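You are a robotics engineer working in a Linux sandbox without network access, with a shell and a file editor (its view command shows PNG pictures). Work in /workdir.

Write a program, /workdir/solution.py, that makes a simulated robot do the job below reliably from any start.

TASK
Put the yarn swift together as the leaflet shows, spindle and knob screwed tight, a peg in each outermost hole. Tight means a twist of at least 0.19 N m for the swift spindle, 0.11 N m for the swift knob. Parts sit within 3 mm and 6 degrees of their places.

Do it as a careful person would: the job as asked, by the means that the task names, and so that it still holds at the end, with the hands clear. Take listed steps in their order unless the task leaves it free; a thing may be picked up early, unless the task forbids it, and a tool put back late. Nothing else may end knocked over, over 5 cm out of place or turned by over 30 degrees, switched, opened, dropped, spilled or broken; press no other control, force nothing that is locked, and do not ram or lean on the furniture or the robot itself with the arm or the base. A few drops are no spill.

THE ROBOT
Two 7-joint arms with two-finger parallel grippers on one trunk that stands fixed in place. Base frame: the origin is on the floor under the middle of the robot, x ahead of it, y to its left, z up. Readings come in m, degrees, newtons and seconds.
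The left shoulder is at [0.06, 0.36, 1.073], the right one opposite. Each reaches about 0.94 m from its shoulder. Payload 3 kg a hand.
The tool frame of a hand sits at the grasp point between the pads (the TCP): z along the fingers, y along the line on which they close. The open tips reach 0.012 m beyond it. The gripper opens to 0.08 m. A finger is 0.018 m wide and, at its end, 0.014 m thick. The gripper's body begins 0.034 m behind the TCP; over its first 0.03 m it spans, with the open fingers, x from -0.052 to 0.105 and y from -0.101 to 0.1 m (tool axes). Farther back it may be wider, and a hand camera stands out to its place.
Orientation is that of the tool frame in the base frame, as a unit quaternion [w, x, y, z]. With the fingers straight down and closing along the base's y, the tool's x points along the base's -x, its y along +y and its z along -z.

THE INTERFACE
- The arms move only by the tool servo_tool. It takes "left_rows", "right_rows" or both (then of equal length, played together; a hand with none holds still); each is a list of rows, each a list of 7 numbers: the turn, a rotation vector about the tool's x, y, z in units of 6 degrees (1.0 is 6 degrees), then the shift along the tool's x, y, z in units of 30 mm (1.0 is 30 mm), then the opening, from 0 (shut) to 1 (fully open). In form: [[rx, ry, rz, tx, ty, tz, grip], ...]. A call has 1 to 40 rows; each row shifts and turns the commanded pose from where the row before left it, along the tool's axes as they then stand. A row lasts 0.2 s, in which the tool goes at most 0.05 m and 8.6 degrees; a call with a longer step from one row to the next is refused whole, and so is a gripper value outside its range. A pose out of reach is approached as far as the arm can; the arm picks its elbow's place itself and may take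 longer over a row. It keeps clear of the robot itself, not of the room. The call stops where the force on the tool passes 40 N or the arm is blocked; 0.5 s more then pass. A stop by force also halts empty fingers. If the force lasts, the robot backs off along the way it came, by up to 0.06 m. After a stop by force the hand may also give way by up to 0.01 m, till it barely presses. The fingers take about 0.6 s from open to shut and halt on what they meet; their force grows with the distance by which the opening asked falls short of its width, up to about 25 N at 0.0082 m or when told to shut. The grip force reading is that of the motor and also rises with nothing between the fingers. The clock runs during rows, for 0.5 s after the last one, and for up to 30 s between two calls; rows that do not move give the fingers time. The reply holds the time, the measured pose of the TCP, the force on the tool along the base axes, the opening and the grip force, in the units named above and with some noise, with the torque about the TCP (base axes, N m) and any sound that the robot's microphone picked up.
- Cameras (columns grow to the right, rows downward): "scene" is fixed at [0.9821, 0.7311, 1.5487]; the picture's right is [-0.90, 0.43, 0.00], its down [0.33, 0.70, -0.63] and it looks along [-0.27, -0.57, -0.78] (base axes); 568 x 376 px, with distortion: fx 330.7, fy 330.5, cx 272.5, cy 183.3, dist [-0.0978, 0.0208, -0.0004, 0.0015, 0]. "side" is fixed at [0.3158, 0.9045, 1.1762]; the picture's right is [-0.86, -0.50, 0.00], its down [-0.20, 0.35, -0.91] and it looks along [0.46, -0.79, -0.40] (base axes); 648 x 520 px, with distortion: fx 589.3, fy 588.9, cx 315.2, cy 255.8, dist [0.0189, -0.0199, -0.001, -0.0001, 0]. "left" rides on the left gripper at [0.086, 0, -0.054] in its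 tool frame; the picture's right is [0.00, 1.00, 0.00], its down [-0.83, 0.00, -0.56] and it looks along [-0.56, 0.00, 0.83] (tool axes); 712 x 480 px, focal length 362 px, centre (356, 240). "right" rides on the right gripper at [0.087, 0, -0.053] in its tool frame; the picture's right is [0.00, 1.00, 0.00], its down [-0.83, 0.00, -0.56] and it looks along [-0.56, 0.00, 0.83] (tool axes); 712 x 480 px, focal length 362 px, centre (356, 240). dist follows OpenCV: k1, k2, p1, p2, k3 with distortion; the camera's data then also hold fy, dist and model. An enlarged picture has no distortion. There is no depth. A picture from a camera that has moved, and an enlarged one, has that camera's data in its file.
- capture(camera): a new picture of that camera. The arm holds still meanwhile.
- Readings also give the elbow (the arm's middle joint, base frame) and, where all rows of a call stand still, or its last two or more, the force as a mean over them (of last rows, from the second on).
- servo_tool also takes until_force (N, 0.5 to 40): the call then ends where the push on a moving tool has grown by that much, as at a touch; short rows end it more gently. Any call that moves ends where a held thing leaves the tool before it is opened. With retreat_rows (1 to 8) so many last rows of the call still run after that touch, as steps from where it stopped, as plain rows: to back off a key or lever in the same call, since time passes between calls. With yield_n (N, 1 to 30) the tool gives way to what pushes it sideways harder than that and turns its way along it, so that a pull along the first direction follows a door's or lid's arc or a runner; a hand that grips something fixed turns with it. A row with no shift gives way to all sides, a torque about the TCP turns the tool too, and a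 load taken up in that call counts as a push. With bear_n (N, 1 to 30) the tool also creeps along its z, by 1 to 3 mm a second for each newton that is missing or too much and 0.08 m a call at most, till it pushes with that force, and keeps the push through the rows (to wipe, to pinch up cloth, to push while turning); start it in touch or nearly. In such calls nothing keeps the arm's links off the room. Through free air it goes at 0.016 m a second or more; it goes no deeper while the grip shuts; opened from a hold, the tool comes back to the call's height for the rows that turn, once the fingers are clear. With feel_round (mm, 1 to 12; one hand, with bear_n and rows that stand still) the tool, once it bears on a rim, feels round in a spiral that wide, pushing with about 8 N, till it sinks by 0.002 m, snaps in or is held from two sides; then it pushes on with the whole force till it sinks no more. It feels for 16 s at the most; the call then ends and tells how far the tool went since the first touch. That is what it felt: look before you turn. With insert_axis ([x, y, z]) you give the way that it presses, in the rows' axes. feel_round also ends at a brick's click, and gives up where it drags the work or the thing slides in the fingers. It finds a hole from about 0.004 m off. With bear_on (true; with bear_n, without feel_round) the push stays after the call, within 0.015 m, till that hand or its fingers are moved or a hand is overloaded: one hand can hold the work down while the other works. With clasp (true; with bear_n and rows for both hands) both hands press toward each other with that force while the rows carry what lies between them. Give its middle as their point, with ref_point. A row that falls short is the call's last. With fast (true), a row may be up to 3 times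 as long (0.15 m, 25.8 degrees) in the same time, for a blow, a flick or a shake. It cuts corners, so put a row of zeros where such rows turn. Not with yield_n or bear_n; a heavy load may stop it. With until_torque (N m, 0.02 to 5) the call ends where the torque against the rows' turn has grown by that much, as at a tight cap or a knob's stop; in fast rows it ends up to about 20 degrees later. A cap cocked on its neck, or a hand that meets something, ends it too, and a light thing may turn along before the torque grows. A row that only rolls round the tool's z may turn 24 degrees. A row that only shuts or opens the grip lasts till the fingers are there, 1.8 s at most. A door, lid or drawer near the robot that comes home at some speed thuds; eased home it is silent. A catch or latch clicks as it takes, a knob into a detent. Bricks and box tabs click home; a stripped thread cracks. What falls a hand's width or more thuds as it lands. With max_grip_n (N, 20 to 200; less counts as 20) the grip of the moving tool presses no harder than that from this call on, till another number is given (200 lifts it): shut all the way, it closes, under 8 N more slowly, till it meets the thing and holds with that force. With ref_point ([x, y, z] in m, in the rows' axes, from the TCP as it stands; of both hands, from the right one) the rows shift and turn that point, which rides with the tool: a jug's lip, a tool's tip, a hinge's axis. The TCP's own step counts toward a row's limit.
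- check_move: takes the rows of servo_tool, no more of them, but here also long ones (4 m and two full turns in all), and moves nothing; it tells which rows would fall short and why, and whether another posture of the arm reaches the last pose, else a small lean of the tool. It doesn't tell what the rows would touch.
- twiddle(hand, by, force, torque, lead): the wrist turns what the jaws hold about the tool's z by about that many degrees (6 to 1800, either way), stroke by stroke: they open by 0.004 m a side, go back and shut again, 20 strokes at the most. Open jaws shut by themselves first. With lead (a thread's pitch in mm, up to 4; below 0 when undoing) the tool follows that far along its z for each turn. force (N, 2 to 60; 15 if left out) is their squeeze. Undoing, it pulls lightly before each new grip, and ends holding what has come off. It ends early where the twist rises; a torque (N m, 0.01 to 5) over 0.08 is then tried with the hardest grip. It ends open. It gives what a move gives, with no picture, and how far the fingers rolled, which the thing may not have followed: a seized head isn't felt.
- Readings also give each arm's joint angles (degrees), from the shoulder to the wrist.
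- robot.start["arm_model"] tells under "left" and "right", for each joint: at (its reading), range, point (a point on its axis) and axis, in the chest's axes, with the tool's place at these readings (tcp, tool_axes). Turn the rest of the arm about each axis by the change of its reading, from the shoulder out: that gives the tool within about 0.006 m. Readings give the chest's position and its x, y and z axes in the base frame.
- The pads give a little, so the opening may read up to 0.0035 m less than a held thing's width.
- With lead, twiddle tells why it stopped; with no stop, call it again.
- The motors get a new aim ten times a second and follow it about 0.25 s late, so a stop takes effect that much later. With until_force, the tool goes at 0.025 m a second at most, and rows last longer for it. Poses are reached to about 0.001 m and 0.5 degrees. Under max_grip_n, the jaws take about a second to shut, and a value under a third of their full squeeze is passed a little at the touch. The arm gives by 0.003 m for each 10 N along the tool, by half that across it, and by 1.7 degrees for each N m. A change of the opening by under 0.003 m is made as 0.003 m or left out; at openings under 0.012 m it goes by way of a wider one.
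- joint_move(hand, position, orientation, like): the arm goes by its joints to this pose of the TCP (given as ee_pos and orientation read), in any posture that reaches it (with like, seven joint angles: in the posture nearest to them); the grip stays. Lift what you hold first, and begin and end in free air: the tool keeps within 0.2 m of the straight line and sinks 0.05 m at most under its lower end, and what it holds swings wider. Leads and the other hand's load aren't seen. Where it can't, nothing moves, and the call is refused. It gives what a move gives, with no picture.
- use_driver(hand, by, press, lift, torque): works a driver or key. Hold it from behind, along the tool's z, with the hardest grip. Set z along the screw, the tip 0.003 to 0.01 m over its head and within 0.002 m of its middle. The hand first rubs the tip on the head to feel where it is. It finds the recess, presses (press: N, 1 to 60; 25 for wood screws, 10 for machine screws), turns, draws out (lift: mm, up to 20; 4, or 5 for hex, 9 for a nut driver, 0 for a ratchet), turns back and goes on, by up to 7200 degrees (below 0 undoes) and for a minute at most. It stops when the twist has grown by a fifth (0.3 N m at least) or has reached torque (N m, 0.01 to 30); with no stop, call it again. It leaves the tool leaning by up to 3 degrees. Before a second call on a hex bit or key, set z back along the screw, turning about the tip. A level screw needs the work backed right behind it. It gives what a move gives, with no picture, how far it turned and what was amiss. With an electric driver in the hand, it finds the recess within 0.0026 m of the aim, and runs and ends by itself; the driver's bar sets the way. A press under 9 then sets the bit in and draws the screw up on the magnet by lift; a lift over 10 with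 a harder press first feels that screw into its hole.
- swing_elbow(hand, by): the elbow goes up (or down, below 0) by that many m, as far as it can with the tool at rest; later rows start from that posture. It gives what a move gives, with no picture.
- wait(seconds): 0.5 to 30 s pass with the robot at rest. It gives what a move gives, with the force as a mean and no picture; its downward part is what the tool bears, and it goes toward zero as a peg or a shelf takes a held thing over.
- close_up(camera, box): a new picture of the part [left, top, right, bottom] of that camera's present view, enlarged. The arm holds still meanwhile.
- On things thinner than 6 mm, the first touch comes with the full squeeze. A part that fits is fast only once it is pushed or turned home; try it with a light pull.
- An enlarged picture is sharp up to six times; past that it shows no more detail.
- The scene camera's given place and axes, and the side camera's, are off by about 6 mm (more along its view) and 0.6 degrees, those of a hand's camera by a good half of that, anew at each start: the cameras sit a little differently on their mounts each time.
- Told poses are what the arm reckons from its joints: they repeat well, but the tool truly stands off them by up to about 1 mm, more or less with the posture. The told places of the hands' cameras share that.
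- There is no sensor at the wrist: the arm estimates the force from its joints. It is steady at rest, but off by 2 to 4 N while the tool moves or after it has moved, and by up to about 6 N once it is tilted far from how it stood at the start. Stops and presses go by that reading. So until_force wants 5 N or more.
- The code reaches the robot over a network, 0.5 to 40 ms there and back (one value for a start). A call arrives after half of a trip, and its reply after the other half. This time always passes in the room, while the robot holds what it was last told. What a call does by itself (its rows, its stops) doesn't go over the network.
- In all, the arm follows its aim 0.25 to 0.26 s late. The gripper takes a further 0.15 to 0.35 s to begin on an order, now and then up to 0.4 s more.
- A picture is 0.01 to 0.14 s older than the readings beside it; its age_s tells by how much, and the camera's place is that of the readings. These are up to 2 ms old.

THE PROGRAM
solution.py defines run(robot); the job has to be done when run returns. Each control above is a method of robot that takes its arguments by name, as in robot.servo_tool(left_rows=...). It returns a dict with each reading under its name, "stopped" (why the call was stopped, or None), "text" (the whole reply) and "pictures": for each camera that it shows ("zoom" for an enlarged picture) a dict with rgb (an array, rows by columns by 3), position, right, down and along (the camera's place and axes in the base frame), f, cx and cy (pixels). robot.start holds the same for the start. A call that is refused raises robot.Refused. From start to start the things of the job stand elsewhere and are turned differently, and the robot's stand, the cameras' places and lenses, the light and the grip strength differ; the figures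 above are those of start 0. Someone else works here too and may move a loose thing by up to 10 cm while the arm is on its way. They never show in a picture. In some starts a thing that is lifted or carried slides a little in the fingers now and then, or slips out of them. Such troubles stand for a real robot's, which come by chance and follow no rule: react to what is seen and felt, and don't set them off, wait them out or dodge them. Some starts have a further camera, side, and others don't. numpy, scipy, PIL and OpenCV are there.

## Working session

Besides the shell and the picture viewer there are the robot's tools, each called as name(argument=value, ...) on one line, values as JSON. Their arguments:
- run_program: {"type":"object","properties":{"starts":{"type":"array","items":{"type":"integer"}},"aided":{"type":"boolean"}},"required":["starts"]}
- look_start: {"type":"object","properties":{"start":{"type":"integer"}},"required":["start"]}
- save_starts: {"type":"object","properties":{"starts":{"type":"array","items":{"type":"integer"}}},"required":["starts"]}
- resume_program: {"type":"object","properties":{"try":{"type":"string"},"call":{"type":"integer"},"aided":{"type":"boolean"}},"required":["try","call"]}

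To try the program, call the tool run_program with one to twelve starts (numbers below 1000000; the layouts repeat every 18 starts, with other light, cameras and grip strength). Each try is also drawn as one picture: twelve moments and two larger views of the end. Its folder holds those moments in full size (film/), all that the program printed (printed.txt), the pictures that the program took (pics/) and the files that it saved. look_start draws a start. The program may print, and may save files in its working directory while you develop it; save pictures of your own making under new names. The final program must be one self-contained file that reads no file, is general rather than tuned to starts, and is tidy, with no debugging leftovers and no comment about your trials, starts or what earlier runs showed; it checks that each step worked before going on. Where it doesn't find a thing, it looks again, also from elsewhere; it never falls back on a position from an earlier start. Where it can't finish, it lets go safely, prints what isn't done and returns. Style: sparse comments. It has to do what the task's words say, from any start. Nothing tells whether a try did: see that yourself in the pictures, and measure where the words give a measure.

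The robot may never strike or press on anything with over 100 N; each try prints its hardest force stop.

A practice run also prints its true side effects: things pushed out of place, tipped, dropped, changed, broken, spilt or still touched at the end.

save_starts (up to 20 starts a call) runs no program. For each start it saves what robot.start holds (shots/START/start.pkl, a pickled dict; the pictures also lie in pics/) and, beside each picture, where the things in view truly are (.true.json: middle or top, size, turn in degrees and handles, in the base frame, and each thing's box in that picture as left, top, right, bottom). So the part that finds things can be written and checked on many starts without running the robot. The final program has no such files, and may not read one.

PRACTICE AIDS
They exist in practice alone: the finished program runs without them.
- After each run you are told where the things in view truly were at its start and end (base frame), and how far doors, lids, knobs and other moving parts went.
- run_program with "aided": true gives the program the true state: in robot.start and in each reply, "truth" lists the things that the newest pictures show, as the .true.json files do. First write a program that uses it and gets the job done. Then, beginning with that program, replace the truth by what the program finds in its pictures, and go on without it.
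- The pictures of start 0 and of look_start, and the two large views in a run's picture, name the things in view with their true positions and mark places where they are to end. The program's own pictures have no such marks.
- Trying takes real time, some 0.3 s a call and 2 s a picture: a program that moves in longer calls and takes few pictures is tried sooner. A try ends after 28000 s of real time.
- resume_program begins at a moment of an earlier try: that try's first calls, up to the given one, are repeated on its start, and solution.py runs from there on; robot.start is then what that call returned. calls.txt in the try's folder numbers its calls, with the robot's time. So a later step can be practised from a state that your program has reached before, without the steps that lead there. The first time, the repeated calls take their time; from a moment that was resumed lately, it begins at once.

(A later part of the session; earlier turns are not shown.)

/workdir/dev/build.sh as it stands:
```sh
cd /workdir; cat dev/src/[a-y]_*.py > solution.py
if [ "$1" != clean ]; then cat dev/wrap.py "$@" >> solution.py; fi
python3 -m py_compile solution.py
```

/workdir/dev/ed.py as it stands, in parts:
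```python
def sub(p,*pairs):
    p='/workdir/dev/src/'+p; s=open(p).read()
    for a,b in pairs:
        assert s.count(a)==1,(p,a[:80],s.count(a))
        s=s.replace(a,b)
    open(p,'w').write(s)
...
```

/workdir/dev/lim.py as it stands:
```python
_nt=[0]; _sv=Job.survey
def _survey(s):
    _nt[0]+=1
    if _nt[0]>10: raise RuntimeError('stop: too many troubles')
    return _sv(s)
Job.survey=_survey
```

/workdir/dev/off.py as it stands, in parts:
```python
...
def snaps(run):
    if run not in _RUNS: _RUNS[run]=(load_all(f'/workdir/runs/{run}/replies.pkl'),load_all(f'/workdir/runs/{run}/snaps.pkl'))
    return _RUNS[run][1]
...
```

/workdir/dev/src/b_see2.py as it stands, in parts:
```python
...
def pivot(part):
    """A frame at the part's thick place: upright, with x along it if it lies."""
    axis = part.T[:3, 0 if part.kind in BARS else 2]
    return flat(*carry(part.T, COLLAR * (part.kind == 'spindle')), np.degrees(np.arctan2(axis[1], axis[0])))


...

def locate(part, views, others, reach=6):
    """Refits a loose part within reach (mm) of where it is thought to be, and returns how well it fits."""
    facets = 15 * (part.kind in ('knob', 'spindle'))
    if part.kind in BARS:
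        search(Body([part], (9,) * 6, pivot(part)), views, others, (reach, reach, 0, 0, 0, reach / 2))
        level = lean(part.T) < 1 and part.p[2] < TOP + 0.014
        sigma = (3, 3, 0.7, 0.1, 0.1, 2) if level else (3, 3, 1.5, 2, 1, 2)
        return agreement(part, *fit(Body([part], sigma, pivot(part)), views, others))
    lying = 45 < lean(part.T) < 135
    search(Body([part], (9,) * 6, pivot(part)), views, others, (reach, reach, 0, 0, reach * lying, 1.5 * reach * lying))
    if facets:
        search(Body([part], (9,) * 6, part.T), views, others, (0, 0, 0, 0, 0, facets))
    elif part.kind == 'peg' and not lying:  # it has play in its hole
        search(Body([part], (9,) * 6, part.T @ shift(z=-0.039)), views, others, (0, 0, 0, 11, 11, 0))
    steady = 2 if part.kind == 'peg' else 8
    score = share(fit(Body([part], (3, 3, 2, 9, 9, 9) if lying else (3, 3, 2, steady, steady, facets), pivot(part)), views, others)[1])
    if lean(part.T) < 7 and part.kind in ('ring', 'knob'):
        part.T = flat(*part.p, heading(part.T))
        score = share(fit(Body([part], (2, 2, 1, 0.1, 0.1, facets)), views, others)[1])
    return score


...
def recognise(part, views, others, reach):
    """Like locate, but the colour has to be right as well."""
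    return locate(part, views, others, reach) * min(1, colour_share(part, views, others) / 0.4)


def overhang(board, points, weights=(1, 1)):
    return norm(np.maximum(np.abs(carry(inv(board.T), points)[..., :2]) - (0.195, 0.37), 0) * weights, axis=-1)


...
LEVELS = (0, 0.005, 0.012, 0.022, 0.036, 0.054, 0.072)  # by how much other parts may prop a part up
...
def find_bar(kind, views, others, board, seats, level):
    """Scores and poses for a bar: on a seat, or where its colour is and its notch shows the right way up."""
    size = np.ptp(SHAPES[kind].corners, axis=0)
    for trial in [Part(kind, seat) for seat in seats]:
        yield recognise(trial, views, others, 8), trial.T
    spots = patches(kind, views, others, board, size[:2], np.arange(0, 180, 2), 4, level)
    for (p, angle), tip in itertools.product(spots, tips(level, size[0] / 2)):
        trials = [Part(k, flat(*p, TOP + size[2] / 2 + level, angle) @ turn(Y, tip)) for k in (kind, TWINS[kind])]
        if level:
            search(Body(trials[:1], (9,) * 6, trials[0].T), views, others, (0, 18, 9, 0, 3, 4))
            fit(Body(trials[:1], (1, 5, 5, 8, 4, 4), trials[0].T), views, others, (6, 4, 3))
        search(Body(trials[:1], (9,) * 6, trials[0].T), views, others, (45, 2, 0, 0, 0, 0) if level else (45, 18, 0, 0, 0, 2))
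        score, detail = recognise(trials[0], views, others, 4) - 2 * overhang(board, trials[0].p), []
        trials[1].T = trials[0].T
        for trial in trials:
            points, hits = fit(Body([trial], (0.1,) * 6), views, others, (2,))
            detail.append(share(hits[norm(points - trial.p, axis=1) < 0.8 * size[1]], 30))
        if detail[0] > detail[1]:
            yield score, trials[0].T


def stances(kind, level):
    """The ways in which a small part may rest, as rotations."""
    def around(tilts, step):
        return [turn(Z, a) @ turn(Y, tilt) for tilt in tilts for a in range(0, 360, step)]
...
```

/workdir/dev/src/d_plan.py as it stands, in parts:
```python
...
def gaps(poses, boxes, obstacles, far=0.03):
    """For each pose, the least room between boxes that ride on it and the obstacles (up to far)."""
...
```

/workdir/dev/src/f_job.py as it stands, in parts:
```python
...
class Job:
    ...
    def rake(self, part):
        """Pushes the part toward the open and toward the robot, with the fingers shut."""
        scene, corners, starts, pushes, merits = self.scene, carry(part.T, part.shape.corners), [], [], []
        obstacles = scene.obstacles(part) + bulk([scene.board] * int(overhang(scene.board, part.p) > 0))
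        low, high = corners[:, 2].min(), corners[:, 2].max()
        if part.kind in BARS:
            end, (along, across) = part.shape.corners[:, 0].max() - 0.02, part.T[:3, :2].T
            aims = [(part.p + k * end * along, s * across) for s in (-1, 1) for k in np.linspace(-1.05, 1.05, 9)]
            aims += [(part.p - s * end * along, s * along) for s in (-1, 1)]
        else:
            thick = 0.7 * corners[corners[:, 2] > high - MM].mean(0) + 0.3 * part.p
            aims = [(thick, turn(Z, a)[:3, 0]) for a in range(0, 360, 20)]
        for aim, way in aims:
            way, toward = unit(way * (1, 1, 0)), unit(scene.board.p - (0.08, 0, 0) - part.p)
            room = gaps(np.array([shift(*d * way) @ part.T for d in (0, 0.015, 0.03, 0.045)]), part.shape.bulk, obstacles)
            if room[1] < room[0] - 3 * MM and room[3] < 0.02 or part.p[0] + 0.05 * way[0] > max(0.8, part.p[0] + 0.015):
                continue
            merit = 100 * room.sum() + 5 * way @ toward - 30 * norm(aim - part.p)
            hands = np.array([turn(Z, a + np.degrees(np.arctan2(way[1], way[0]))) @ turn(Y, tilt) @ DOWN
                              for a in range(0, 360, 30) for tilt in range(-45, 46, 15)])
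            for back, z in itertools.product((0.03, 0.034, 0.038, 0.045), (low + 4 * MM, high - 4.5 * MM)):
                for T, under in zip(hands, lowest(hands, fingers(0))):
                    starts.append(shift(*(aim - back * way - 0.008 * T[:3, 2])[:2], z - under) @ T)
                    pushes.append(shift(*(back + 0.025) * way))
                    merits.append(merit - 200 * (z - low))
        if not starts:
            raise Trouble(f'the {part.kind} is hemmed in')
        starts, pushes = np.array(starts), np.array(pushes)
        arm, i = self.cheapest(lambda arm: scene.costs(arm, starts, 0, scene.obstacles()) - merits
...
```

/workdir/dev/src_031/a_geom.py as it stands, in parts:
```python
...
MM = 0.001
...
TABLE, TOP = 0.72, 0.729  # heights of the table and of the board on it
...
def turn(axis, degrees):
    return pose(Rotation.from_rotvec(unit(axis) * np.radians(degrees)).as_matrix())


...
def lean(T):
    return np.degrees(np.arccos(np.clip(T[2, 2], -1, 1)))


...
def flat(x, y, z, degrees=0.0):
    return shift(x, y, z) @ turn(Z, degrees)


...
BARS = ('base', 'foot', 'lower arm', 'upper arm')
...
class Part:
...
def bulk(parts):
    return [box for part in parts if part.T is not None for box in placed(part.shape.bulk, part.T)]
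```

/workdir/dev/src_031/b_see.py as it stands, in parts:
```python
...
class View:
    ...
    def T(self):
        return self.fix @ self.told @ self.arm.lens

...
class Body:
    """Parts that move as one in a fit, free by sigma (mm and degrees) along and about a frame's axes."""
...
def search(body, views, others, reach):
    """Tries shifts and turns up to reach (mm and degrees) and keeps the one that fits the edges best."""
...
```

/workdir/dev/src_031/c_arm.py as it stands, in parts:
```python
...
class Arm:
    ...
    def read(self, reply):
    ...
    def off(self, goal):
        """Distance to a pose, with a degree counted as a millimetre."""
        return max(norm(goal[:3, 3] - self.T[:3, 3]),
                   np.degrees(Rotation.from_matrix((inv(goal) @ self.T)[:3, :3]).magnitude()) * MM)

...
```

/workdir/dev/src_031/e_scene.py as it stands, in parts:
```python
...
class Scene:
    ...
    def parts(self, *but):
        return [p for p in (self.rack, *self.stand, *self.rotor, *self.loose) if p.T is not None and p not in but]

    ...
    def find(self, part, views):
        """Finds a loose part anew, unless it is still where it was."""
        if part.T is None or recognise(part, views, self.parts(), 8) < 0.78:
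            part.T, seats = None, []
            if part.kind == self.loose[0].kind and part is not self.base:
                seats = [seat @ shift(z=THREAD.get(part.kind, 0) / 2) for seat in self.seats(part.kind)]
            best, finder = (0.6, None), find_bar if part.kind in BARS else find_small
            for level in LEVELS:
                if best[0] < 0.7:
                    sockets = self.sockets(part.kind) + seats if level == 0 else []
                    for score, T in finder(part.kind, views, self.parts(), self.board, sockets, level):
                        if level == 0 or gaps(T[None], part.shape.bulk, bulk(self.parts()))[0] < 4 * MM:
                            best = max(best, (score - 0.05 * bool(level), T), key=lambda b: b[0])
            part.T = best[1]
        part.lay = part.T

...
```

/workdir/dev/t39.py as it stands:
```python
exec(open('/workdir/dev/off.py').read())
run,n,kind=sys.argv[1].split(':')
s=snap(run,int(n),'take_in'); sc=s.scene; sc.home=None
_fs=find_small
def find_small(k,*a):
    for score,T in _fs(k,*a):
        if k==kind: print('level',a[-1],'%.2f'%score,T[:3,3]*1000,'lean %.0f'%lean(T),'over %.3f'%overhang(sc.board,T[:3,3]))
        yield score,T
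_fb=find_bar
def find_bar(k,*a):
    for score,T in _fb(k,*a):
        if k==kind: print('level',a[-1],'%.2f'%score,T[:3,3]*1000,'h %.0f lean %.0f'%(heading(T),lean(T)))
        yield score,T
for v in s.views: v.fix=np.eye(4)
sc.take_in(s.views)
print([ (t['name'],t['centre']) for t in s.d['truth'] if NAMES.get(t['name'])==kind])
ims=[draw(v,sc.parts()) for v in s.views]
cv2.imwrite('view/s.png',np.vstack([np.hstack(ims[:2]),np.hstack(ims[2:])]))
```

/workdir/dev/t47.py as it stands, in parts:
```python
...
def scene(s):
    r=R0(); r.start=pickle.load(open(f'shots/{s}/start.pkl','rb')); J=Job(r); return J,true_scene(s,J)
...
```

View /workdir/view/s40.png

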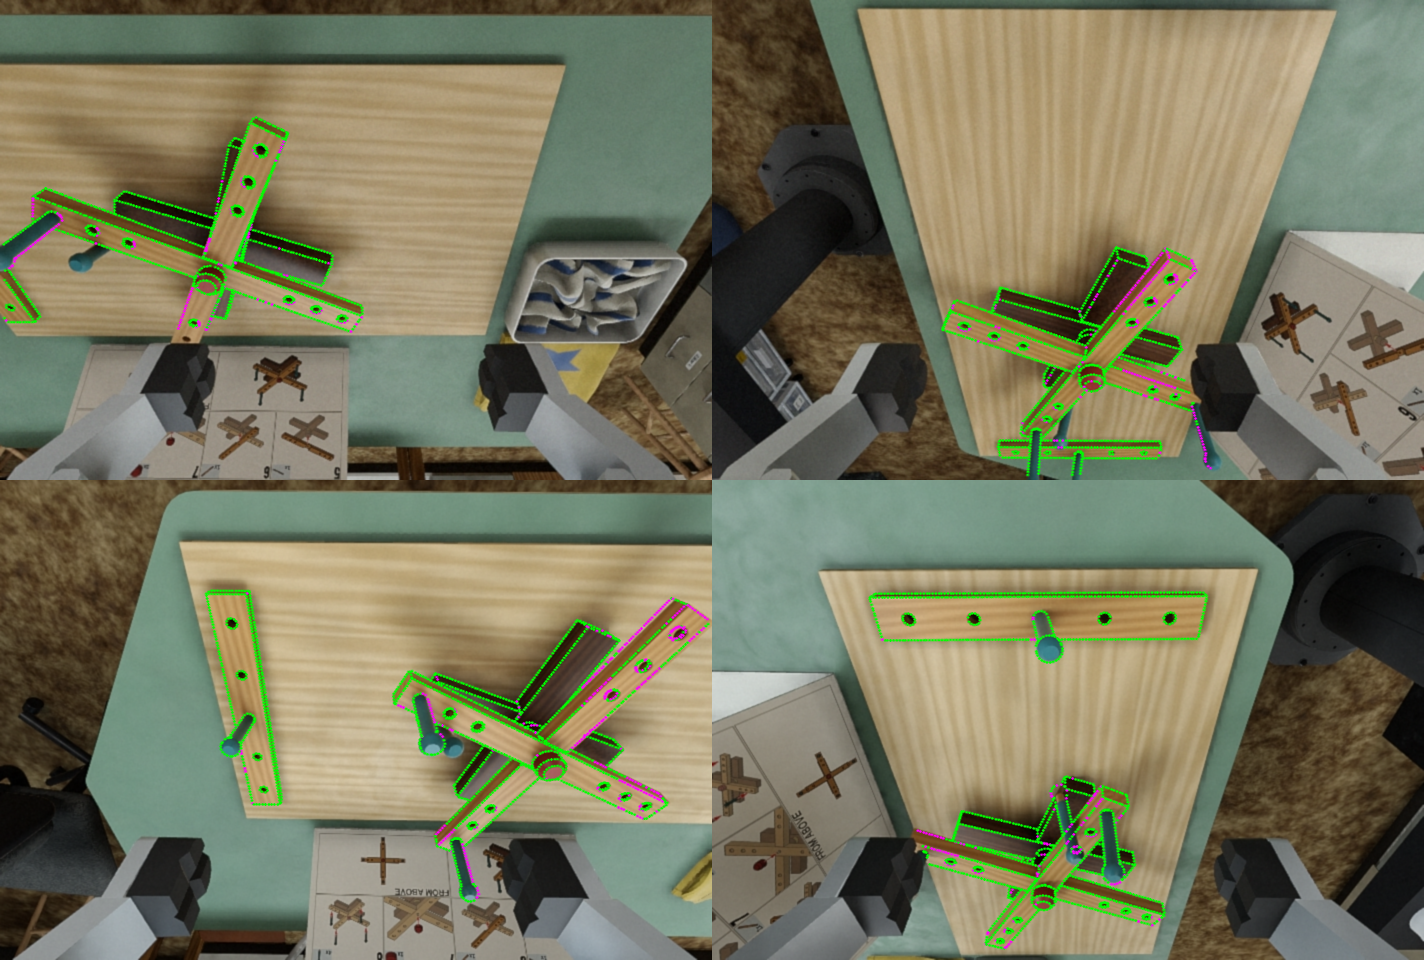

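```bash
cd /workdir; export OMP_NUM_THREADS=1; python3 dev/t39.py "030_start36:402:lower arm" 2>&1 | tail -30
```

```text
level 0 0.06 [768.915 166.655 793.549] h 75 lean 1
level 0 0.20 [851.915 393.194 738.12 ] h 24 lean 0
level 0 0.28 [589.528 251.971 737.952] h 26 lean 0
level 0.005 0.33 [712.158 319.838 742.022] h 31 lean 4
level 0.005 0.34 [562.6   203.557 746.248] h 32 lean 4
level 0.005 0.26 [584.118 183.489 740.788] h 53 lean 2
level 0.012 0.24 [572.031 148.1   752.039] h 53 lean 0
level 0.012 0.27 [552.442 166.169 751.088] h 51 lean 5
level 0.012 0.40 [719.204 304.456 749.551] h 34 lean 6
level 0.012 0.39 [718.685 305.257 748.367] h 33 lean 6
level 0.012 0.23 [879.973 415.763 752.035] h 26 lean 2
level 0.012 0.18 [877.609 422.496 751.228] h 23 lean 4
level 0.012 0.26 [880.378 416.025 755.147] h 28 lean 6
level 0.022 0.39 [712.607 311.061 752.685] h 39 lean 10
level 0.022 0.23 [893.645 448.841 758.263] h 31 lean 5
level 0.022 0.27 [862.835 431.145 760.017] h 31 lean 6
level 0.022 0.24 [586.929 159.304 752.438] h 58 lean 3
level 0.036 0.11 [730.337 238.682 774.346] h 41 lean 9
level 0.054 0.05 [709.491 214.871 797.798] h 37 lean 17
level 0.054 0.08 [707.46  210.978 794.116] h 35 lean 18
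level 0.054 0.09 [704.65  267.35  794.137] h 61 lean 16
level 0.072 0.04 [683.828 196.732 812.145] h 38 lean 25
level 0.072 0.10 [626.729 230.239 800.062] h 39 lean 3
level 0.072 0.21 [650.901 249.327 808.516] h 43 lean 23
level 0.072 0.14 [657.214 255.877 801.963] h 33 lean 21
[('lower arm', [0.715, 0.307, 0.745])]
```

View /workdir/view/s.png

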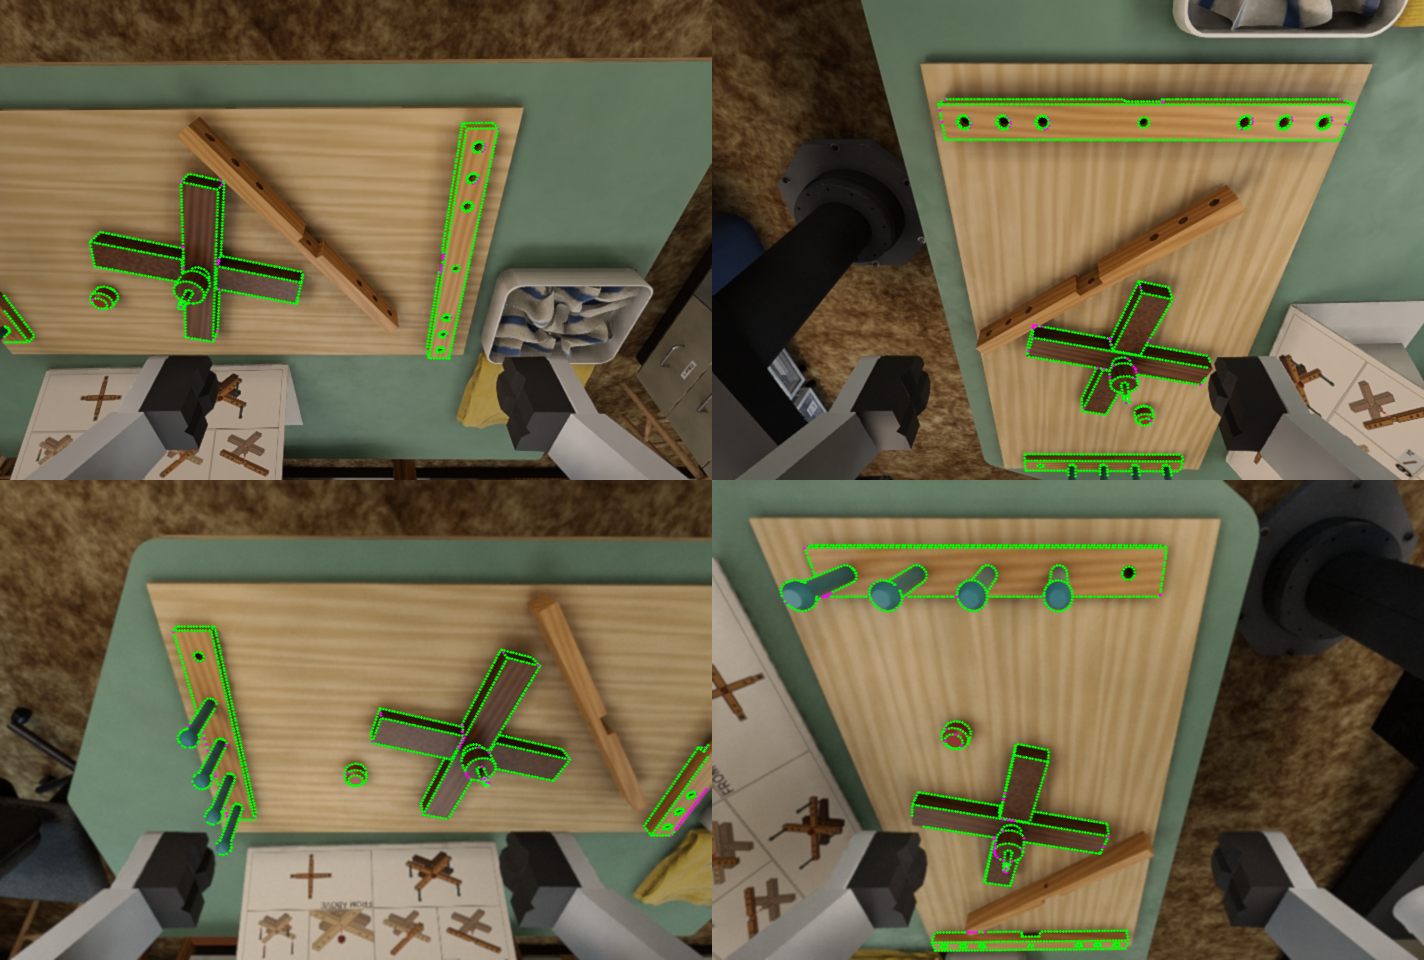

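```bash
cd /workdir; cat > /tmp/e.py <<'EOF'
exec(open('/workdir/dev/ed.py').read())
sub('b_see2.py',
("""        if detail[0] > detail[1]:
            yield score, trials[0].T
""","""        if detail[0] > detail[1]:
            yield score, trials[0].T
    for (p, angle), side in itertools.product(spots if level == LEVELS[1] else (), (90, -90)):
        trial = Part(kind, flat(*p, TOP + size[1] / 2, angle) @ turn(X, side))
        search(Body([trial], (9,) * 6, pivot(trial)), views, others, (45, 18, 0, 0, 0, 4))
        yield recognise(trial, views, others, 4) - 2 * overhang(board, trial.p), trial.T
"""),
('''"""Scores and poses for a bar: on a seat, or where its colour is and its notch shows the right way up."""''',
 '''"""Scores and poses for a bar: on a seat, where its colour is and its notch shows the right way up, or on edge."""'''),
("def locate(part, views","""def on_edge(kind, T):
    return kind in BARS and lean(T) > 60


def locate(part, views"""))
sub('e_scene.py',
("if level == 0 or gaps(T[None], part.shape.bulk, bulk(self.parts()))[0] < 4 * MM:",
 "if level == 0 or on_edge(part.kind, T) or gaps(T[None], part.shape.bulk, bulk(self.parts()))[0] < 4 * MM:"))
sub('f_job.py',
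("""        if part.kind in BARS:
            end, (along, across)""","""        heights = low + 4 * MM, high - 4.5 * MM
        if on_edge(part.kind, part.T):  # it is to fall face up
            aims, heights = [(part.p + k * part.T[:3, 0], -part.T[:3, 2]) for k in (-0.08, -0.04, 0.04, 0.08)], heights[1:]
        elif part.kind in BARS:
            end, (along, across)"""),
("(0.03, 0.034, 0.038, 0.045), (low + 4 * MM, high - 4.5 * MM)):","(0.03, 0.034, 0.038, 0.045), heights):"))
EOF
python3 /tmp/e.py; export OMP_NUM_THREADS=1; python3 dev/t39.py "030_start36:402:lower arm" 2>&1 | tail -30;  python3 dev/t39.py "030_start36:420:lower arm" 2>&1 | sort -k3 -r | head -5
```

```text
level 0 0.06 [768.915 166.655 793.549] h 75 lean 1
level 0 0.20 [851.915 393.194 738.12 ] h 24 lean 0
level 0 0.28 [589.528 251.971 737.952] h 26 lean 0
level 0.005 0.33 [712.158 319.838 742.022] h 31 lean 4
level 0.005 0.34 [562.6   203.557 746.248] h 32 lean 4
level 0.005 0.26 [584.118 183.489 740.788] h 53 lean 2
level 0.005 0.53 [716.404 308.133 745.057] h 38 lean 90
level 0.005 0.88 [716.418 308.176 745.041] h 38 lean 90
level 0.005 0.43 [712.807 313.463 745.197] h 34 lean 89
level 0.005 0.46 [712.077 314.43  745.591] h 34 lean 89
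level 0.005 0.44 [584.972 210.304 745.774] h 36 lean 90
level 0.005 0.43 [581.839 215.093 744.77 ] h 34 lean 89
level 0.005 0.29 [582.07  190.088 744.866] h 53 lean 90
level 0.005 0.28 [613.06  188.523 745.01 ] h 55 lean 90
[('lower arm', [0.715, 0.307, 0.745])]
[('lower arm', [0.715, 0.307, 0.745])]
level 0.005 0.87 [716.217 308.642 744.98 ] h 38 lean 90
level 0.005 0.55 [716.03  308.454 744.991] h 38 lean 90
level 0.005 0.41 [712.825 313.503 745.391] h 34 lean 90
level 0.005 0.40 [712.819 315.129 744.07 ] h 34 lean 91
```

```bash
cd /workdir; export OMP_NUM_THREADS=1; python3 - <<'EOF'
exec(open('/workdir/dev/off.py').read())
d=[d for d in snaps('030_start36') if d['name']=='take_in' and d['n']==402][0]
P=[(k,None if T is None else T.round(5).tolist()) for k,T in d['parts']]
open('dev/exp6.py','w').write(f'''
_P={P!r}
_ji2=Job.__init__
def _j2(s,robot):
    _ji2(s,robot); sc=s.scene; P=[Part(k,None if T is None else np.array(T)) for k,T in _P]
    sc.board,sc.rack,sc.base=P[:3]; sc.stand=P[2:2+{d['ns']}]; sc.rotor=[]; sc.loose=P[2+{d['ns']}:]; sc.home=sc.base.p[:2]
Job.__init__=_j2
_st=Job.step
def _s2(s):
    if s.scene.loose[0].kind!='lower arm': raise RuntimeError('exp done')
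    return _st(s)
Job.step=_s2
''')
EOF
sh dev/build.sh dev/lim.py dev/exp6.py; sed -n 380,388p runs/030_start36/calls.txt | cut -c1-150; grep -n "drop lower" runs/030_start36/trace.txt
```

```text
380 616.6 s capture
381 620.1 s servo_tool
382 621.0 s servo_tool
383 621.8 s servo_tool
384 621.8 s capture
385 655.9 s servo_tool
386 657.4 s servo_tool
387 658.4 s servo_tool
388 659.1 s servo_tool
562:## drop lower arm at row 5
```

resume_program(try="030_start36", call=384, aided=true)

```text
start 36: the program ran to its end; ended at 622 s after 0 calls; force stops 0; side effects: none; picture: runs/032_start36/film.png
truly, at the start (base frame, m): cross foot middle [0.755, -0.077, 0.74], turned 0.0 degrees; spacer ring middle [0.578, 0.221, 0.739], turned 174.0 degrees; lower arm middle [0.755, 0.418, 0.738], turned 0.0 degrees; upper arm middle [0.755, 0.493, 0.738], turned 0.0 degrees; yarn peg middle [0.695, -0.162, 0.774], turned -90.0 degrees; yarn peg middle [0.755, -0.162, 0.774], turned -90.0 degrees; yarn peg middle [0.815, -0.162, 0.774], turned -90.0 degrees; yarn peg middle [0.875, -0.162, 0.774], turned -90.0 degrees; swift spindle middle [0.591, -0.085, 0.74], turned -132.0 degrees; swift knob middle [0.813, 0.012, 0.74], turned -22.0 degrees; swift base middle [0.755, 0.168, 0.74], turned -90.0 degrees; swift board middle [0.755, 0.168, 0.73], turned -90.0 degrees
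truly, at the end (base frame, m): cross foot middle [0.762, 0.162, 0.74], turned -14.0 degrees; spacer ring middle [0.763, 0.162, 0.775], turned -165.0 degrees; lower arm middle [0.715, 0.307, 0.745], turned 38.0 degrees; upper arm middle [0.755, 0.492, 0.738], turned 0.0 degrees; yarn peg middle [0.695, -0.163, 0.774], turned -90.0 degrees; yarn peg middle [0.755, -0.163, 0.774], turned -90.0 degrees; yarn peg middle [0.815, -0.163, 0.774], turned -90.0 degrees; yarn peg middle [0.875, -0.163, 0.774], turned -90.0 degrees; swift spindle middle [0.762, 0.162, 0.773], turned 12.0 degrees; swift knob middle [0.813, 0.011, 0.74], turned -22.0 degrees
raceback (most recent call last):
  File "solution.py", line 1897, in run
    try: _run(_R)
         ~~~~^^^^
  File "solution.py", line 1772, in run
    job, failures, lost, done = Job(robot), Counter(), True, False
                                ~~~^^^^^^^
  File "solution.py", line 1911, in _j2
    _ji2(s,robot); sc=s.scene; P=[Part(k,None if T is None else np.array(T)) for k,T in _P]
    ~~~~^^^^^^^^^
  File "solution.py", line 1875, in _ji
    _J.append(s); _jinit(s, robot)
                  ~~~~~~^^^^^^^^^^
  File "solution.py", line 1222, in __init__
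    self.left, self.right = self.arms = Arm(robot, 'left'), Arm(robot, 'right')
                                        ~~~^^^^^^^^^^^^^^^
  File "solution.py", line 731, in __init__
    self.mount = inv(self.T) @ camera_pose(start['pictures'][side])
                                           ~~~~~~~~~~~~~~~~~^^^^^^
KeyError: 'left'

calls 0 pics 0 sim 0 real 0 cpu 1
```

```bash
cd /workdir; sed -i "s/^    _ji2(s,robot); sc=s.scene/    robot.start['pictures'].update(robot.capture(camera='left')['pictures']); _ji2(s,robot); sc=s.scene/" dev/exp6.py; sh dev/build.sh dev/lim.py dev/exp6.py
```

```text
(no output)
```

resume_program(try="030_start36", call=384, aided=true)

```text
start 36: the program ran to its end; ended at 973 s after 193 calls; force stops 0; side effects: none; picture: runs/033_start36/film.png
truly, at the start (base frame, m): cross foot middle [0.755, -0.077, 0.74], turned 0.0 degrees; spacer ring middle [0.578, 0.221, 0.739], turned 174.0 degrees; lower arm middle [0.755, 0.418, 0.738], turned 0.0 degrees; upper arm middle [0.755, 0.493, 0.738], turned 0.0 degrees; yarn peg middle [0.695, -0.162, 0.774], turned -90.0 degrees; yarn peg middle [0.755, -0.162, 0.774], turned -90.0 degrees; yarn peg middle [0.815, -0.162, 0.774], turned -90.0 degrees; yarn peg middle [0.875, -0.162, 0.774], turned -90.0 degrees; swift spindle middle [0.591, -0.085, 0.74], turned -132.0 degrees; swift knob middle [0.813, 0.012, 0.74], turned -22.0 degrees; swift base middle [0.755, 0.168, 0.74], turned -90.0 degrees; swift board middle [0.755, 0.168, 0.73], turned -90.0 degrees
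truly, at the end (base frame, m): cross foot middle [0.786, 0.074, 0.74], turned -13.0 degrees; spacer ring middle [0.787, 0.074, 0.775], turned -164.0 degrees; lower arm middle [0.786, 0.073, 0.794], turned 77.0 degrees; upper arm middle [0.755, 0.492, 0.738], turned 0.0 degrees; yarn peg middle [0.695, -0.163, 0.774], turned -90.0 degrees; yarn peg middle [0.755, -0.163, 0.774], turned -90.0 degrees; yarn peg middle [0.815, -0.163, 0.774], turned -90.0 degrees; yarn peg middle [0.875, -0.163, 0.774], turned -90.0 degrees; swift spindle middle [0.786, 0.074, 0.773], turned 13.0 degrees; swift knob middle [0.607, -0.081, 0.74], turned 7.0 degrees; swift base middle [0.786, 0.074, 0.74], turned -104.0 degrees; swift board middle [0.755, 0.167, 0.73], turned -90.0 degrees; swift leaflet middle [1.086, 0.042, 0.853], turned -88.0 degrees
Trying again: there is no way to take the lower arm.
Trying again: there is no way to take the knob.
Trying again: there is no way to take the lower arm.
Trying again: there is no way to take the lower arm.
Traceback (most recent call last):
  File "solution.py", line 1897, in run
    try: _run(_R)
         ~~~~^^^^
  File "solution.py", line 1780, in run
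    job.step()
    ~~~~~~~~^^
  File "solution.py", line 1916, in _s2
    if s.scene.loose[0].kind!='lower arm': raise RuntimeError('exp done')
                                           ^^^^^^^^^^^^^^^^^^^^^^^^^^^^^^
RuntimeError: exp done

calls 193 pics 38 sim 972.9 real 552 cpu 74
```

```bash
cd /workdir; grep -E '^(>>|!!|== (route|hindr|find .*lower))' runs/033_start36/trace.txt | cut -c1-190 | awk '!/== route/ || (NR%1==0)' | head -120
```

```text
>> let_go [1 t0] 
>> survey [1 t0] 
== find base[763.1 163.2 740. ] h75.3 l0.0 spin0.0 lower arm[716.2 308.2 745.5] h37.7 l89.7 err[1.2 1.2 0.5]  ->   cpu9.0
>> step [22 t655.8] 
== route  lower arm[716.2 308.2 745.5] h37.7 l89.7 err[1.2 1.2 0.5]  -> left cinf grip[-36.    0.    5.5] t-12 roll50 seat=True  cpu0.4
== route  lower arm[716.2 308.2 745.5] h37.7 l89.7 err[1.2 1.2 0.5]  -> left cinf grip[-36.    0.    5.5] t-12 roll50 seat=True  cpu0.6
== route  lower arm[716.2 308.2 745.5] h37.7 l89.7 err[1.2 1.2 0.5]  -> left cinf grip[-36.    0.    5.5] t-12 roll50 seat=True  cpu0.4
== route  lower arm[716.2 308.2 745.5] h37.7 l89.7 err[1.2 1.2 0.5]  -> left cinf grip[-36.    0.    5.5] t-12 roll50 seat=True  cpu0.4
== route  lower arm[716.2 308.2 745.5] h37.7 l89.7 err[1.2 1.2 0.5]  -> left cinf grip[-36.    0.    5.5] t-12 roll50 seat=True  cpu0.4
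== route  lower arm[716.2 308.2 745.5] h37.7 l89.7 err[1.2 1.2 0.5]  -> left cinf grip[-36.    0.    5.5] t-12 roll50 seat=True  cpu0.4
== route  lower arm[716.2 308.2 745.5] h37.7 l89.7 err[1.2 1.2 0.5]  -> left cinf grip[-36.    0.    5.5] t-12 roll50 seat=True  cpu0.4
== hindrance  lower arm[716.2 308.2 745.5] h37.7 l89.7 err[1.2 1.2 0.5]  ->   cpu3.5
>> fetch [22 t655.8]  lower arm[716.2 308.2 745.5] h37.7 l89.7 err[1.2 1.2 0.5] 
== route  lower arm[716.2 308.2 745.5] h37.7 l89.7 err[1.2 1.2 0.5]  False -> left cinf grip[-36.    0.    5.5] t-12 roll50 seat=True  cpu0.4
>> make_room [22 t655.8]  lower arm[716.2 308.2 745.5] h37.7 l89.7 err[1.2 1.2 0.5]
>> shove [22 t655.8]  0 
!! fetch: there is no way to take the lower arm
!! step: there is no way to take the lower arm
>> let_go [35 t692.9] 
>> survey [37 t695.9] 
== find base[788.4  74.2 740. ] h76.1 l0.0 err[1.4 1.2 0. ] spin0.0 lower arm[716.4 308.1 745.2] h37.7 l89.8 err[1.4 1.1 0.2]  ->   cpu0.1
>> step [55 t721.5] 
== route  lower arm[716.4 308.1 745.2] h37.7 l89.8 err[1.4 1.1 0.2]  -> left cinf grip[-36.    0.    5.5] t-12 roll50 seat=True  cpu1.1
== route  lower arm[716.4 308.1 745.2] h37.7 l89.8 err[1.4 1.1 0.2]  -> left cinf grip[-36.    0.    5.5] t-12 roll50 seat=True  cpu1.5
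== route  lower arm[716.4 308.1 745.2] h37.7 l89.8 err[1.4 1.1 0.2]  -> left cinf grip[-36.    0.    5.5] t-12 roll50 seat=True  cpu1.1
== route  lower arm[716.4 308.1 745.2] h37.7 l89.8 err[1.4 1.1 0.2]  -> left cinf grip[-36.    0.    5.5] t-12 roll50 seat=True  cpu1.1
== route  lower arm[716.4 308.1 745.2] h37.7 l89.8 err[1.4 1.1 0.2]  -> left cinf grip[-36.    0.    5.5] t-12 roll50 seat=True  cpu1.1
== route  lower arm[716.4 308.1 745.2] h37.7 l89.8 err[1.4 1.1 0.2]  -> left cinf grip[-36.    0.    5.5] t-12 roll50 seat=True  cpu1.1
== hindrance  lower arm[716.4 308.1 745.2] h37.7 l89.8 err[1.4 1.1 0.2]  -> knob[814.5  12.6 740.4] h19.4 l0.0 err[1.5 1.6 0.4]  cpu7.6
>> fetch [55 t721.5]  knob[814.5  12.6 740.4] h19.4 l0.0 err[1.5 1.6 0.4]  True
== route  knob[814.5  12.6 740.4] h19.4 l0.0 err[1.5 1.6 0.4]  True -> left cinf grip[-0.   0.   4.5] t0 roll0 seat=True  cpu2.1
>> make_room [55 t721.5]  knob[814.5  12.6 740.4] h19.4 l0.0 err[1.5 1.6 0.4]
>> shove [55 t721.5]  0 
!! fetch: there is no way to take the knob
!! step: there is no way to take the knob
>> let_go [69 t755.8] 
>> survey [71 t758.7] 
== find base[738.4 115.7 740. ] h76.1 l0.0 err[1.4 1.7 0. ] spin0.0 lower arm[716.4 308.6 744.9] h37.7 l89.8 err[ 1.4  1.6 -0.1]  ->   cpu0.1
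>> step [88 t782.9] 
== route  lower arm[716.4 308.6 744.9] h37.7 l89.8 err[ 1.4  1.6 -0.1]  -> left cinf grip[-36.    0.    5.5] t-12 roll50 seat=True  cpu0.7
== route  lower arm[716.4 308.6 744.9] h37.7 l89.8 err[ 1.4  1.6 -0.1]  -> left cinf grip[-36.    0.    5.5] t-12 roll50 seat=True  cpu1.0
== route  lower arm[716.4 308.6 744.9] h37.7 l89.8 err[ 1.4  1.6 -0.1]  -> left cinf grip[-36.    0.    5.5] t-12 roll50 seat=True  cpu0.7
== route  lower arm[716.4 308.6 744.9] h37.7 l89.8 err[ 1.4  1.6 -0.1]  -> left cinf grip[-36.    0.    5.5] t-12 roll50 seat=True  cpu0.7
== route  lower arm[716.4 308.6 744.9] h37.7 l89.8 err[ 1.4  1.6 -0.1]  -> left cinf grip[-36.    0.    5.5] t-12 roll50 seat=True  cpu0.7
== route  lower arm[716.4 308.6 744.9] h37.7 l89.8 err[ 1.4  1.6 -0.1]  -> left cinf grip[-36.    0.    5.5] t-12 roll50 seat=True  cpu0.7
== route  lower arm[716.4 308.6 744.9] h37.7 l89.8 err[ 1.4  1.6 -0.1]  -> left cinf grip[-36.    0.    5.5] t-12 roll50 seat=True  cpu0.7
== hindrance  lower arm[716.4 308.6 744.9] h37.7 l89.8 err[ 1.4  1.6 -0.1]  -> knob[814.6  12.6 740. ] h15.9 l0.0 err[1.6 1.6 0. ]  cpu5.6
>> fetch [88 t782.9]  knob[814.6  12.6 740. ] h15.9 l0.0 err[1.6 1.6 0. ]  True
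== route  knob[814.6  12.6 740. ] h15.9 l0.0 err[1.6 1.6 0. ]  True -> left c11.8 grip[1.7 0.  7.1] t25 roll-195 seat=False  cpu2.0
== route  knob[814.4  10.3 740.5] h23.4 l0.0 err[ 1.4 -0.7  0.5]  True -> left c10.7 grip[1.7 0.  7.1] t25 roll-195 seat=False  cpu2.1
>> lay_down [97 t812.7]  left<knob[813.9  10.6 765.1] h164.9 l0.3 err[ 1.9 -0.4  0.1]> 
>> step [104 t823.0] 
== route  lower arm[716.4 308.6 744.9] h37.7 l89.8 err[ 1.4  1.6 -0.1]  -> left cinf grip[-36.    0.    5.5] t-12 roll50 seat=True  cpu0.6
== route  lower arm[716.4 308.6 744.9] h37.7 l89.8 err[ 1.4  1.6 -0.1]  -> left cinf grip[-36.    0.    5.5] t-12 roll50 seat=True  cpu0.8
== route  lower arm[716.4 308.6 744.9] h37.7 l89.8 err[ 1.4  1.6 -0.1]  -> left cinf grip[-36.    0.    5.5] t-12 roll50 seat=True  cpu0.6
== route  lower arm[716.4 308.6 744.9] h37.7 l89.8 err[ 1.4  1.6 -0.1]  -> left cinf grip[-36.    0.    5.5] t-12 roll50 seat=True  cpu0.6
== route  lower arm[716.4 308.6 744.9] h37.7 l89.8 err[ 1.4  1.6 -0.1]  -> left cinf grip[-36.    0.    5.5] t-12 roll50 seat=True  cpu0.6
== route  lower arm[716.4 308.6 744.9] h37.7 l89.8 err[ 1.4  1.6 -0.1]  -> left cinf grip[-36.    0.    5.5] t-12 roll50 seat=True  cpu0.6
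== route  lower arm[716.4 308.6 744.9] h37.7 l89.8 err[ 1.4  1.6 -0.1]  -> left cinf grip[-36.    0.    5.5] t-12 roll50 seat=True  cpu0.6
== hindrance  lower arm[716.4 308.6 744.9] h37.7 l89.8 err[ 1.4  1.6 -0.1]  ->   cpu5.5
>> fetch [104 t823.0]  lower arm[716.4 308.6 744.9] h37.7 l89.8 err[ 1.4  1.6 -0.1] 
== route  lower arm[716.4 308.6 744.9] h37.7 l89.8 err[ 1.4  1.6 -0.1]  False -> left cinf grip[-36.    0.    5.5] t-12 roll50 seat=True  cpu0.5
>> make_room [104 t823.0]  lower arm[716.4 308.6 744.9] h37.7 l89.8 err[ 1.4  1.6 -0.1]
>> shove [104 t823.0]  0 
!! fetch: there is no way to take the lower arm
!! step: there is no way to take the lower arm
>> let_go [116 t845.1] 
>> survey [118 t848.0] 
== find base[787.7  74.7 740. ] h76.4 l0.0 err[ 1.7  0.7 -0. ] spin0.0 lower arm[716.4 308.1 745.1] h37.7 l89.7 err[1.4 1.1 0.1]  ->   cpu0.1
>> step [136 t877.2] 
== route  lower arm[716.4 308.1 745.1] h37.7 l89.7 err[1.4 1.1 0.1]  -> left cinf grip[-36.    0.    5.5] t-12 roll50 seat=True  cpu1.0
== route  lower arm[716.4 308.1 745.1] h37.7 l89.7 err[1.4 1.1 0.1]  -> left cinf grip[-36.    0.    5.5] t-12 roll50 seat=True  cpu1.3
== route  lower arm[716.4 308.1 745.1] h37.7 l89.7 err[1.4 1.1 0.1]  -> left cinf grip[-36.    0.    5.5] t-12 roll50 seat=True  cpu1.1
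== route  lower arm[716.4 308.1 745.1] h37.7 l89.7 err[1.4 1.1 0.1]  -> left cinf grip[-36.    0.    5.5] t-12 roll50 seat=True  cpu0.9
== route  lower arm[716.4 308.1 745.1] h37.7 l89.7 err[1.4 1.1 0.1]  -> left cinf grip[-36.    0.    5.5] t-12 roll50 seat=True  cpu1.0
== route  lower arm[716.4 308.1 745.1] h37.7 l89.7 err[1.4 1.1 0.1]  -> left cinf grip[-36.    0.    5.5] t-12 roll50 seat=True  cpu0.9
== route  lower arm[716.4 308.1 745.1] h37.7 l89.7 err[1.4 1.1 0.1]  -> left cinf grip[-36.    0.    5.5] t-12 roll50 seat=True  cpu1.0
== hindrance  lower arm[716.4 308.1 745.1] h37.7 l89.7 err[1.4 1.1 0.1]  ->   cpu8.3
>> fetch [136 t877.2]  lower arm[716.4 308.1 745.1] h37.7 l89.7 err[1.4 1.1 0.1] 
== route  lower arm[716.4 308.1 745.1] h37.7 l89.7 err[1.4 1.1 0.1]  False -> left cinf grip[-36.    0.    5.5] t-12 roll50 seat=True  cpu1.0
>> make_room [136 t877.2]  lower arm[716.4 308.1 745.1] h37.7 l89.7 err[1.4 1.1 0.1]
>> rake [136 t877.2]  lower arm[716.4 308.1 745.1] h37.7 l89.7 err[1.4 1.1 0.1]
!! fetch: there is no way to take the lower arm
!! step: there is no way to take the lower arm
>> let_go [143 t905.3] 
>> survey [145 t908.0] 
== find base[787.7  74.8 740. ] h76.5 l0.0 err[1.7 0.8 0. ] spin0.0 lower arm[731.9 288.  738.6] h37.7 l0.0 err[0.9 1.  0.6]  ->   cpu1.8
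>> step [162 t932.0] 
== route  lower arm[731.9 288.  738.6] h37.7 l0.0 err[0.9 1.  0.6]  -> left c2.9 grip[36.   0.   5.5] t0 roll38 seat=True  cpu0.3
== hindrance  lower arm[731.9 288.  738.6] h37.7 l0.0 err[0.9 1.  0.6]  ->   cpu0.8
>> fetch [162 t932.0]  lower arm[731.9 288.  738.6] h37.7 l0.0 err[0.9 1.  0.6] 
== route  lower arm[731.9 288.  738.6] h37.7 l0.0 err[0.9 1.  0.6]  False -> left c2.9 grip[36.   0.   5.5] t0 roll38 seat=True  cpu0.3
== route  lower arm[730.7 286.5 738.9] h37.8 l0.0 err[-0.3 -0.5  0.9]  False -> left c1.8 grip[36.   0.   5.5] t0 roll38 seat=True  cpu0.3
>> mate [172 t952.6]  left<lower arm[730.3 286.1 763.8] h37.7 l0.3 err[-0.7  0.1  0.8]> 
```

```bash
cd /workdir; sh dev/build.sh dev/lim.py
```

```text
(no output)
```

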